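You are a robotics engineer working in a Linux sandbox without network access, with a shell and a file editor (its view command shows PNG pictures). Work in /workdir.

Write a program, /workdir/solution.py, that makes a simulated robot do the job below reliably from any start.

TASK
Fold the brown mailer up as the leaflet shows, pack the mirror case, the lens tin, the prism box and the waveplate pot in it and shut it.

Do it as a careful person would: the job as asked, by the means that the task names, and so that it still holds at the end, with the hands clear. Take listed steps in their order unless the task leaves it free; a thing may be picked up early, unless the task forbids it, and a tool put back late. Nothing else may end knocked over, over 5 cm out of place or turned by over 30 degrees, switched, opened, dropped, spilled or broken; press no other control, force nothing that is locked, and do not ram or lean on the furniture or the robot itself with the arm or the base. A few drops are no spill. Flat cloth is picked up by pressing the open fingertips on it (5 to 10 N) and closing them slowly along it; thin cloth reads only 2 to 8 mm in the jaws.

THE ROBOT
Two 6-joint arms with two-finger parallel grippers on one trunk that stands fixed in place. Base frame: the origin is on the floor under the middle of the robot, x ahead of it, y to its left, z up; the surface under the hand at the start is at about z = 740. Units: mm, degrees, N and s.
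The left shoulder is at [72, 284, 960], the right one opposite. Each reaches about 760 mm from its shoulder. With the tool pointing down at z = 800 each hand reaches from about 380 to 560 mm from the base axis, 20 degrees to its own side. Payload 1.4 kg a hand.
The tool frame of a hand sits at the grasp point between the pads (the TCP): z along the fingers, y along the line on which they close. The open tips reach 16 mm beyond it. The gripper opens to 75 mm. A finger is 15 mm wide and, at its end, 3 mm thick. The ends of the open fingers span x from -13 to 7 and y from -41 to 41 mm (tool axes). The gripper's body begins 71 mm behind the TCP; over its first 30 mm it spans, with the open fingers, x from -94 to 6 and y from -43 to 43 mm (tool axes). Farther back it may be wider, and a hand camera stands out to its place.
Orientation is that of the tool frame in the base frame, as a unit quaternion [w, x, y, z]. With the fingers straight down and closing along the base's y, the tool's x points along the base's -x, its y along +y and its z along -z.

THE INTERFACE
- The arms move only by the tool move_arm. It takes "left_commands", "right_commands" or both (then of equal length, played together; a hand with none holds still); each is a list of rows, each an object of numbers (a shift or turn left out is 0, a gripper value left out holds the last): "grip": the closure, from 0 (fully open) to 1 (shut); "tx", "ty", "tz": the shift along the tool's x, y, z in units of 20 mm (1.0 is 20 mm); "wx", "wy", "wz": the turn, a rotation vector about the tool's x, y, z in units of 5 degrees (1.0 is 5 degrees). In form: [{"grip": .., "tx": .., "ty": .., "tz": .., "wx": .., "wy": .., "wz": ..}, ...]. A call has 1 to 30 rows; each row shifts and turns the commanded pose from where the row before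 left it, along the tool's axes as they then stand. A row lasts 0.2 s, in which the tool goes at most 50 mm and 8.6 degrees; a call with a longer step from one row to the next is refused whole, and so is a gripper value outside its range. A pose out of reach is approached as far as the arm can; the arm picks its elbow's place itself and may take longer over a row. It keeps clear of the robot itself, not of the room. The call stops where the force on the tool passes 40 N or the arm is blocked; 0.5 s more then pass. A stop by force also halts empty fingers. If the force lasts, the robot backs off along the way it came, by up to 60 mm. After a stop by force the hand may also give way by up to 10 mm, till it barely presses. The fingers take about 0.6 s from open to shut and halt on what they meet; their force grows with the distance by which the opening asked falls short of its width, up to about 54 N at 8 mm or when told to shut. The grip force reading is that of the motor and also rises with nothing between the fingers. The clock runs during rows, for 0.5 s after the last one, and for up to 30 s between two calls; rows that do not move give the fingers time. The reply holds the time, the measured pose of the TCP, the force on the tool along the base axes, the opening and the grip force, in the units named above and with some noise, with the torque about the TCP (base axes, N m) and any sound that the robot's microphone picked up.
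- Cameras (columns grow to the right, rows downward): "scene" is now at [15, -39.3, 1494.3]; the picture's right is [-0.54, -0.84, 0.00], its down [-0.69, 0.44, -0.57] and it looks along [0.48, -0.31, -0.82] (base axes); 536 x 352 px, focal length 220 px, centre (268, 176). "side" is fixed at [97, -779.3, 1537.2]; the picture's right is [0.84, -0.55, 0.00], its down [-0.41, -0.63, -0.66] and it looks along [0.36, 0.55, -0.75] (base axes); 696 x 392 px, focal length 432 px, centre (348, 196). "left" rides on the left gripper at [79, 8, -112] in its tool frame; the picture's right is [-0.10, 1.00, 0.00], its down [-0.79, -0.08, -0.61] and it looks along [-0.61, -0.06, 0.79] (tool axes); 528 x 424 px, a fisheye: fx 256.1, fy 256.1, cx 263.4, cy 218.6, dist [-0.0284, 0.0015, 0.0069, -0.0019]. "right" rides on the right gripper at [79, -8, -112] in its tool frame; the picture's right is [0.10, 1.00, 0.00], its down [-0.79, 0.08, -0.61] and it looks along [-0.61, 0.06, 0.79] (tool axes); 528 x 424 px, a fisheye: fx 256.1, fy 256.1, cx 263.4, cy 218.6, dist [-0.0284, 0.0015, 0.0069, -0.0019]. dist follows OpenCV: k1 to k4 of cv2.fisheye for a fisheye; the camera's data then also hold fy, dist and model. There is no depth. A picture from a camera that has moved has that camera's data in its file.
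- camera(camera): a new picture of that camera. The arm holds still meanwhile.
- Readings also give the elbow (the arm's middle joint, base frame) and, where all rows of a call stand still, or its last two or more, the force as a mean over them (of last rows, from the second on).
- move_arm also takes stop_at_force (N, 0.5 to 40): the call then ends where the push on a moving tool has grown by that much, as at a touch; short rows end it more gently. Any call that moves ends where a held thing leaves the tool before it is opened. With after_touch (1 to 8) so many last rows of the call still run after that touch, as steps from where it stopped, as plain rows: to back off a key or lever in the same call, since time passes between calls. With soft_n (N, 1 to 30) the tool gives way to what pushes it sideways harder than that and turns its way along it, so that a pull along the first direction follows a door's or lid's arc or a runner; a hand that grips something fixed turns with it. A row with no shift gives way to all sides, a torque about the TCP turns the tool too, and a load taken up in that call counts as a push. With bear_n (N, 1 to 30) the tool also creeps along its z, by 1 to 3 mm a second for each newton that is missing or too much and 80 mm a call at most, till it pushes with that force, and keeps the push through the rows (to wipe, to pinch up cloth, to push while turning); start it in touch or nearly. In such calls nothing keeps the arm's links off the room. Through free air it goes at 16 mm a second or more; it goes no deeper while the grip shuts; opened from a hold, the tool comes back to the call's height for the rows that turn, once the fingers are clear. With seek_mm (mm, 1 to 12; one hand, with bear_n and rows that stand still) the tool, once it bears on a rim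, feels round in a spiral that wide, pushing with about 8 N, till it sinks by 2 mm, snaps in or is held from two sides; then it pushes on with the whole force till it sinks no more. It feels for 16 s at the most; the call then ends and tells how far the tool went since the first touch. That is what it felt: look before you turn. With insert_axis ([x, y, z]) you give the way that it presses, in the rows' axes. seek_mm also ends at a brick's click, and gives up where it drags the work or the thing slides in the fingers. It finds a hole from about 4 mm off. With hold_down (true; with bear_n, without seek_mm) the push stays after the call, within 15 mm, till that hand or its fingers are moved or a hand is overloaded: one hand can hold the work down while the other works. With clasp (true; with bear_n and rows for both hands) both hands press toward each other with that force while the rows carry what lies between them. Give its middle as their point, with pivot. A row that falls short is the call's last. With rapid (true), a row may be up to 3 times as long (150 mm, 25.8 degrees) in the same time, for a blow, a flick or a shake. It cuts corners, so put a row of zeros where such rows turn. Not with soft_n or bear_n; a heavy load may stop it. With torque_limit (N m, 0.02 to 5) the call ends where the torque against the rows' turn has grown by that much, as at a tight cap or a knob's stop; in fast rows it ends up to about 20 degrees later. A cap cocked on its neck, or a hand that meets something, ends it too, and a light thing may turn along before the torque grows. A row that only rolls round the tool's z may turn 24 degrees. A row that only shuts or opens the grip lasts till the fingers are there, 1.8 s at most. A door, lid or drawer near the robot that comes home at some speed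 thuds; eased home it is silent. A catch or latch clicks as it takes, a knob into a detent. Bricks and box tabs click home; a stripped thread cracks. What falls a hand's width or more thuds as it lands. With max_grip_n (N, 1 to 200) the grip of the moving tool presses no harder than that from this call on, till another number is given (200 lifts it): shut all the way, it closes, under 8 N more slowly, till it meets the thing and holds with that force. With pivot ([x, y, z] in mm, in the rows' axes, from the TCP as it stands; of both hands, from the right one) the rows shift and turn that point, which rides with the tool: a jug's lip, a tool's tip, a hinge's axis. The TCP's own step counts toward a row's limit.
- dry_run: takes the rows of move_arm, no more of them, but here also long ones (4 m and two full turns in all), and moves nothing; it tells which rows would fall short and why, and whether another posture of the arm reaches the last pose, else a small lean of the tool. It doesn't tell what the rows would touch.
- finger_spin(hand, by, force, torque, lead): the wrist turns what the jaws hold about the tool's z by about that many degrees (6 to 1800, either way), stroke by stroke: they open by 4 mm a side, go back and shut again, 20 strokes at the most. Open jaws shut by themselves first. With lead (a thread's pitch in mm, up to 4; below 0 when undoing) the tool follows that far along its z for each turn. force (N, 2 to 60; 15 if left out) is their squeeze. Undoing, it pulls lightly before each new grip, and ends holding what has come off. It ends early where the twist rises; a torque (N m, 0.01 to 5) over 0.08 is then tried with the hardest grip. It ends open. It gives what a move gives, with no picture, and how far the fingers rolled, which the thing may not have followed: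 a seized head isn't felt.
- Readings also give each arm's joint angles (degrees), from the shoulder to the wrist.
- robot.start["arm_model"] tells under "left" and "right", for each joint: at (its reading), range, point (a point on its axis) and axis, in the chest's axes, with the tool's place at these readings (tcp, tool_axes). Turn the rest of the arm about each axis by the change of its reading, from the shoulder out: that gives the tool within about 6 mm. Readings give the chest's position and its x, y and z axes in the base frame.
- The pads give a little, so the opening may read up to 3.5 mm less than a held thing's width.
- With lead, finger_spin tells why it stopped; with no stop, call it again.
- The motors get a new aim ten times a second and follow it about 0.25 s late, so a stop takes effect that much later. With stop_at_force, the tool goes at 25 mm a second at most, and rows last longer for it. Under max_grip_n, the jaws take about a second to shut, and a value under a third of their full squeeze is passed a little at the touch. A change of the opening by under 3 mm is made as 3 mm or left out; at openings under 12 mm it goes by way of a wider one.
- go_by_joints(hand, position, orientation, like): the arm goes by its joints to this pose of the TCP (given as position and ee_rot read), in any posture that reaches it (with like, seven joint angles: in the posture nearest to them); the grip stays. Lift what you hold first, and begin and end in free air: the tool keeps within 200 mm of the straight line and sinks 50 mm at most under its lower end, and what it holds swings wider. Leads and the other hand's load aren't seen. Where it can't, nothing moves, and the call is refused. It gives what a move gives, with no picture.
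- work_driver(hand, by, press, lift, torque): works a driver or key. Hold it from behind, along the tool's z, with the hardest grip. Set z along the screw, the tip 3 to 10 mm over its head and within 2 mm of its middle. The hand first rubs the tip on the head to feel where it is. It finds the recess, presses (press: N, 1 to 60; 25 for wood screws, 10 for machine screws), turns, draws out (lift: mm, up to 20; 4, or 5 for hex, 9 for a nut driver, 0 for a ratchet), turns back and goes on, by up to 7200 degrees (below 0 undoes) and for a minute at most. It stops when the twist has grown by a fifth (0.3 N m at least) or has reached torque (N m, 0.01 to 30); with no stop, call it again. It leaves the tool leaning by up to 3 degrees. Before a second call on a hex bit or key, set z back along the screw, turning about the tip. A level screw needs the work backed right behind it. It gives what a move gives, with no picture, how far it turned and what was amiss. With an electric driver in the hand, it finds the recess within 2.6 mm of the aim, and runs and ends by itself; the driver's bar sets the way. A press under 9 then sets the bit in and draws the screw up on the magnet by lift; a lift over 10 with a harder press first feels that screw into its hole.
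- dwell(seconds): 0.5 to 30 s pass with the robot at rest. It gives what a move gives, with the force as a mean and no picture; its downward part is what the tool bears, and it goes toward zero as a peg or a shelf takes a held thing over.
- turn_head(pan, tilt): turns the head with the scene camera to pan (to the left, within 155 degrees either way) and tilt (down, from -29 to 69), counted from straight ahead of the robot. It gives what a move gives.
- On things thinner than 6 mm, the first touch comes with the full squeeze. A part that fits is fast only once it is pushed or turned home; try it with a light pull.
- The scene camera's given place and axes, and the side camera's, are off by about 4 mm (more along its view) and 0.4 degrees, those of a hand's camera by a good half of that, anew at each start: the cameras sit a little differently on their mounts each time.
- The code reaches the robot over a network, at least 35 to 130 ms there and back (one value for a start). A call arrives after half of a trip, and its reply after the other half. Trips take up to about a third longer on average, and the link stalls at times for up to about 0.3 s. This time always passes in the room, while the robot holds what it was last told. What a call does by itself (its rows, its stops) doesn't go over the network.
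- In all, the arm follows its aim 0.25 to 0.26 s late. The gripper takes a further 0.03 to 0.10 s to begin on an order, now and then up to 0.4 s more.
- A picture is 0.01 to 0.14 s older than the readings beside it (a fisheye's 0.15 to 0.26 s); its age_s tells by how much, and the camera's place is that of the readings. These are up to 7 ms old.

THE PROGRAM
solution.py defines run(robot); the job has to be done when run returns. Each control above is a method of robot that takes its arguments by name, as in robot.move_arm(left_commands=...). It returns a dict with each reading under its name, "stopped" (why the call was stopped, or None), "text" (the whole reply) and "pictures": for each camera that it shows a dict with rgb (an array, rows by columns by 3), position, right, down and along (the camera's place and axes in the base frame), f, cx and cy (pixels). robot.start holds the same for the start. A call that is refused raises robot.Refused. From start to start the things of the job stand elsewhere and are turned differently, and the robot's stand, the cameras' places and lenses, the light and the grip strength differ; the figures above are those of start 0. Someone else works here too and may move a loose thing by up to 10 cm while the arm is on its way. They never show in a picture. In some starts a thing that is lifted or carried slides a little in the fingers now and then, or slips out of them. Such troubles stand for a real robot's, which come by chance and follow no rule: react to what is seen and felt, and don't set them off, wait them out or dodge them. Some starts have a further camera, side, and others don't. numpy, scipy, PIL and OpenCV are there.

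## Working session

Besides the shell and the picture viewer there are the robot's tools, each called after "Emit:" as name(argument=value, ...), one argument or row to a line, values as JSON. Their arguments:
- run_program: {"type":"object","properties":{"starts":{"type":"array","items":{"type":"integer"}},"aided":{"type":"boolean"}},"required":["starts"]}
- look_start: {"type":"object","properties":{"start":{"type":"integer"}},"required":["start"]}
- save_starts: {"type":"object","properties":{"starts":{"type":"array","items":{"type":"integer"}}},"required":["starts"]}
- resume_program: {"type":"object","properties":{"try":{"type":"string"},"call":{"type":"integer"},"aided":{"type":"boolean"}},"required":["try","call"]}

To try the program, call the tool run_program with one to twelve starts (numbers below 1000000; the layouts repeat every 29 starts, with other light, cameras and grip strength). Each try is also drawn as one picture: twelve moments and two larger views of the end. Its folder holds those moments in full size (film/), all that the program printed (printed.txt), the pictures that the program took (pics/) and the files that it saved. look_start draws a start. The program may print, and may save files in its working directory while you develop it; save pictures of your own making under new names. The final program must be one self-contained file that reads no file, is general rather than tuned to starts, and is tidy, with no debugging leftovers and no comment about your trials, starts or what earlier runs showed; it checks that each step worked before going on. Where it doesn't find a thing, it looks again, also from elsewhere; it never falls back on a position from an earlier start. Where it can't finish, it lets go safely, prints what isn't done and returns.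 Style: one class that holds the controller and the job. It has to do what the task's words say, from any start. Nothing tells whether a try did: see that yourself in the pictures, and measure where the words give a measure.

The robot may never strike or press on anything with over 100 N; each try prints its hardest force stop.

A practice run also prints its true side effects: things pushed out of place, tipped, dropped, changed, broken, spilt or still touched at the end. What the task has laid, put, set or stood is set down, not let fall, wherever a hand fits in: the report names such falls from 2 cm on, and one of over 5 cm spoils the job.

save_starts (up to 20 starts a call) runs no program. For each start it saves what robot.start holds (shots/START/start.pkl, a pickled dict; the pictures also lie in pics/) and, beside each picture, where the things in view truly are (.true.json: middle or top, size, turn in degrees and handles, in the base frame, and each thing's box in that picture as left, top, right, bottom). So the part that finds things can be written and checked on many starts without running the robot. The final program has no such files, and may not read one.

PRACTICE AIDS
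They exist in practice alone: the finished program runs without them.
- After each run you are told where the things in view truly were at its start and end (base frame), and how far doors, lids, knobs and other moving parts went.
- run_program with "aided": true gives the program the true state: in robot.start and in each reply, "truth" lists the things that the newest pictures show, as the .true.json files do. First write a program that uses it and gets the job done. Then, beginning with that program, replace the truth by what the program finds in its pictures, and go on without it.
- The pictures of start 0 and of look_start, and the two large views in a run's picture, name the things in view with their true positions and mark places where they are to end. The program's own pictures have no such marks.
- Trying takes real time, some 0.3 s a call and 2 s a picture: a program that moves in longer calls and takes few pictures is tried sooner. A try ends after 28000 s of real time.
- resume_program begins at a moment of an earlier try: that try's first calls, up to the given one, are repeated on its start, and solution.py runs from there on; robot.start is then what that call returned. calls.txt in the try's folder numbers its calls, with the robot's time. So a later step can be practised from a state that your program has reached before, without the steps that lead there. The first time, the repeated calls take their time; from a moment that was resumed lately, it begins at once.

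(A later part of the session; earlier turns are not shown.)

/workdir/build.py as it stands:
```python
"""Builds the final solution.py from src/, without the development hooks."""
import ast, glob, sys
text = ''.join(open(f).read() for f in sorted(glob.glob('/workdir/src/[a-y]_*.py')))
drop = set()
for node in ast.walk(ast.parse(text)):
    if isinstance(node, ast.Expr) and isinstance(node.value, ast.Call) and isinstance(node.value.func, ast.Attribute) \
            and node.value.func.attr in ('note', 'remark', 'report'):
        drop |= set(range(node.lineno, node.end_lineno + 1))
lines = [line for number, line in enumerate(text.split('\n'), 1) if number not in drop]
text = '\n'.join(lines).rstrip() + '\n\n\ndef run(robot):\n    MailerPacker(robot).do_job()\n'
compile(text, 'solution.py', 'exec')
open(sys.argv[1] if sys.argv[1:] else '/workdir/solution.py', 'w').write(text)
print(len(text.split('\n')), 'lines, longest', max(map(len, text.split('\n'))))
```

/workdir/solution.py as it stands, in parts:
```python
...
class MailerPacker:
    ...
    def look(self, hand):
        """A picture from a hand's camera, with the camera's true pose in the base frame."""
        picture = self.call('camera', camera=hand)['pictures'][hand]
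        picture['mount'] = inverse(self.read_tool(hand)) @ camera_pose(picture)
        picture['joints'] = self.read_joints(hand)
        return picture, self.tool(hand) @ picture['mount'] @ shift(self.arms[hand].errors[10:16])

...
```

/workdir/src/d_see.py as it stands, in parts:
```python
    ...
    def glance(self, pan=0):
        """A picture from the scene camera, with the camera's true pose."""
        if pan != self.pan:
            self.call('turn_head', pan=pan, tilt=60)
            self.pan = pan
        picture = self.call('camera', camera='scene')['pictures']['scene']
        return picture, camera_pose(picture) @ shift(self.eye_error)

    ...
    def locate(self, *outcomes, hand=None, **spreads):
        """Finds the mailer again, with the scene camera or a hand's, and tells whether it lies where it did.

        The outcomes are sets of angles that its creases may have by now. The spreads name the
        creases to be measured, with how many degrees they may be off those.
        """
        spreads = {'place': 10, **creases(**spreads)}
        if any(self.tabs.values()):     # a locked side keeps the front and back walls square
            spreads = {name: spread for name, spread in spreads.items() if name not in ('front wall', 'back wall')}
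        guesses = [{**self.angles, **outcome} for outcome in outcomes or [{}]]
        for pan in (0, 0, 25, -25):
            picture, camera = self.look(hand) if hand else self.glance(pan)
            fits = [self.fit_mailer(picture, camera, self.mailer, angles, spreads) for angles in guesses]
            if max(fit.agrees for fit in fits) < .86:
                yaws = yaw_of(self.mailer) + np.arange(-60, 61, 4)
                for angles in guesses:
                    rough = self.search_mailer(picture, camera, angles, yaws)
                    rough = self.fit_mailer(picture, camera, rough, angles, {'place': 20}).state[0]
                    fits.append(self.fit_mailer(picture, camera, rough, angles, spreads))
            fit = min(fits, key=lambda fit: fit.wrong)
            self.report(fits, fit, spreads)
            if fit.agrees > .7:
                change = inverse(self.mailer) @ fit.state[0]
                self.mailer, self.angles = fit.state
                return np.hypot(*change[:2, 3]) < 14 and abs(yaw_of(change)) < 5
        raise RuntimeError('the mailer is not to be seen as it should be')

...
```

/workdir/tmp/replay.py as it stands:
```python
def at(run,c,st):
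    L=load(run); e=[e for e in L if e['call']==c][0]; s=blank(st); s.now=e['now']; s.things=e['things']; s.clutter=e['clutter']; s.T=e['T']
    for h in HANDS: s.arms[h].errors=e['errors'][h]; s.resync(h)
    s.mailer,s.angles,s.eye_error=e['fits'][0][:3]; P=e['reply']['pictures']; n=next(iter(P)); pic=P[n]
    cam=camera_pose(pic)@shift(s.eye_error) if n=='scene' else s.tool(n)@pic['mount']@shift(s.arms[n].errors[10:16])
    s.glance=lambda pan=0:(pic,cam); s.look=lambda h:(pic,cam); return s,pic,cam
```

```bash
cd /workdir && cat tmp/reg.py; cat tmp/t18.py
```

```text
"""python3 tmp/reg.py RUNGLOB... : refits the logged locate() calls with the present code, against truth"""
exec(open('/workdir/tmp/lib.py').read())
from multiprocessing import Pool
cv2.setNumThreads(1)
def one(run):
    L=load(run); s=blank(); out=[]
    for e in L:
        if 'fits' not in e or 'brown mailer' not in e['T']: continue
        M,A,eye,spreads,(M2,A2)=e['fits'][-1]
        if not A2 and e['call']%3: continue
        s.now=e['now']; s.clutter=e['clutter']; s.things=e['things']
        for h in HANDS: s.arms[h].errors=np.r_[e['errors'][h],0,0,0][:19]
        p=e['reply']['pictures']['scene']; cam=camera_pose(p)@shift(eye)
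        f=s.fit_mailer(p,cam,M2,A2,spreads); m=e['T']['brown mailer']; D=inverse(f.state[0])@flat(*m['centre'][:2],m['yaw'])
        an=' '.join(f"{v}{f.state[1].get(k.replace('lid wing','wing'),0)-e['T']['brown mailer '+k]['now']:+.0f}" for k,v in SHORT.items() if k.replace('lid wing','wing') in spreads and 'brown mailer '+k in e['T'])
        out.append((e['call'],f.agrees,f.wrong,D[0,3],D[1,3],yaw_of(D),an))
    return run,out
runs=[r for a in sys.argv[1:] if a!='-v' for r in sorted(glob.glob(f'/workdir/runs/{a}*')) if os.path.exists(r+'/log.pkl')]
with Pool(2) as P:
    for run,out in P.map(one,runs):
        if not out: continue
        a=np.array([o[1] for o in out]); print(os.path.basename(run),len(out),'agrees min %.2f mean %.3f'%(a.min(),a.mean()),'spread',np.std([o[3:6] for o in out],0).round(1))
        for o in out:
            if o[1]<.87 or '-v' in sys.argv: print('    #%d %.2f w%d d=%.0f,%.0f,%.1f %s'%o)
exec(open('/workdir/tmp/lib.py').read()); exec(open('/workdir/tmp/replay.py').read())
out=[]
for c in (175,189,190):
    s,pic,cam=at('/workdir/runs/097_start347',c,24)
    low=s.mailer[:2,3]+40*s.mailer[:2,1]-380
    near = sum(s.silhouette(cam, s.mailer, folds, low, (380, 380), 2.) for folds in ({}, s.angles)) > 0
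    card,seen=s.card_view(pic,cam,low,(760,760),2.,~grow(near,15))
    tv=np.clip(top_view(pic,cam,low,(760,760),2.)*1.3,0,255).astype(np.uint8)
    A={k.replace('lid wing','wing'):s.T['brown mailer '+k]['now'] for k in SHORT if 'brown mailer '+k in s.T}
    m=s.silhouette(cam,flat(*s.true_lie()),A,low,(380,380),2.)>.5
    v=np.dstack([card*255]*3).astype(np.uint8); v[~seen]=(0,0,120); v[m^cv2.erode(m.astype(np.uint8),np.ones((3,3))).astype(bool)]=(255,0,0)
    out+=[np.rot90(tv.transpose(1,0,2),2),np.rot90(v.transpose(1,0,2),2)]
sheet([np.ascontiguousarray(o) for o in out[:4]],4,380)
```

```bash
cd /workdir && python3 - <<'E'
p='src/d_see.py'; t=open(p).read()
t=t.replace("for pan in (0, 0, 25, -25):\n            picture, camera = self.look(hand) if hand else self.glance(pan)","for pan, least in ((0, .7), (0, .7), (25, .7), (-25, .7), (0, .64)):\n            picture, camera = self.look(hand) if hand else self.glance(pan)")
t=t.replace("if fit.agrees > .7:","if fit.agrees > least:")
open(p,'w').write(t)
E
python3 build.py && cp solution.py old/final_100.py && diff old/final_095.py solution.py; python3 -m pyflakes solution.py 2>&1 | head; grep -c "^class " solution.py; grep -n -E "note|remark|report|truth|open\(" solution.py
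```

```text
1936 lines, longest 120
888c888
<         self.move({worker: [pushing(142, 50, 20, 7, 1.5), pushing(152, 50, 18, 8, 1.5)]}, mm=12)
---
>         self.move({worker: [pushing(142, 50, 20, 7, 1.5), pushing(152, 50, 18, 9.5, 1.5)]}, mm=12)
1250c1250
<         for pan in (0, 0, 25, -25):
---
>         for pan, least in ((0, .7), (0, .7), (25, .7), (-25, .7), (0, .64)):
1260c1260
<             if fit.agrees > .7:
---
>             if fit.agrees > least:
1379a1380,1393
>     def sight(self, hand, name, point, heading, pitch):
>         """Looks at a thing from above a stance, and from farther back if the hand shades it. Gives score and place."""
>         def match(view):
>             self.swing({hand: view}, WORLD, still=3)
>             return self.match_thing(*self.look(hand), name, self.things[name][:2], 30, 1., others)
> 
>         others = [lie for other, lie in self.things.items() if other != name]
>         above, behind = (self.holding(point[:2] - back * polar(heading), heading, pitch, 90, 75) for back in (0, 70))
>         matches = [match(above)]
>         if matches[0][0] < .6 and self.reaches(hand, behind):
>             matches.append(match(behind))
>             self.swing({hand: above}, WORLD)
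>         return max(matches, key=lambda found: found[0])
> 
1388,1390c1402
<             self.swing({hand: self.holding(*stance, 90, 75)}, WORLD, still=1)
<             others = [lie for other, lie in self.things.items() if other != name]
<             score, seen = self.match_thing(*self.look(hand), name, place[:2], 30, 1., others)
---
>             score, seen = self.sight(hand, name, *stance)
1817c1829
<         return self.angles['back wall'] > 85
---
>         return self.angles['back wall'] > 82
python3.13: No module named pyflakes
1
```

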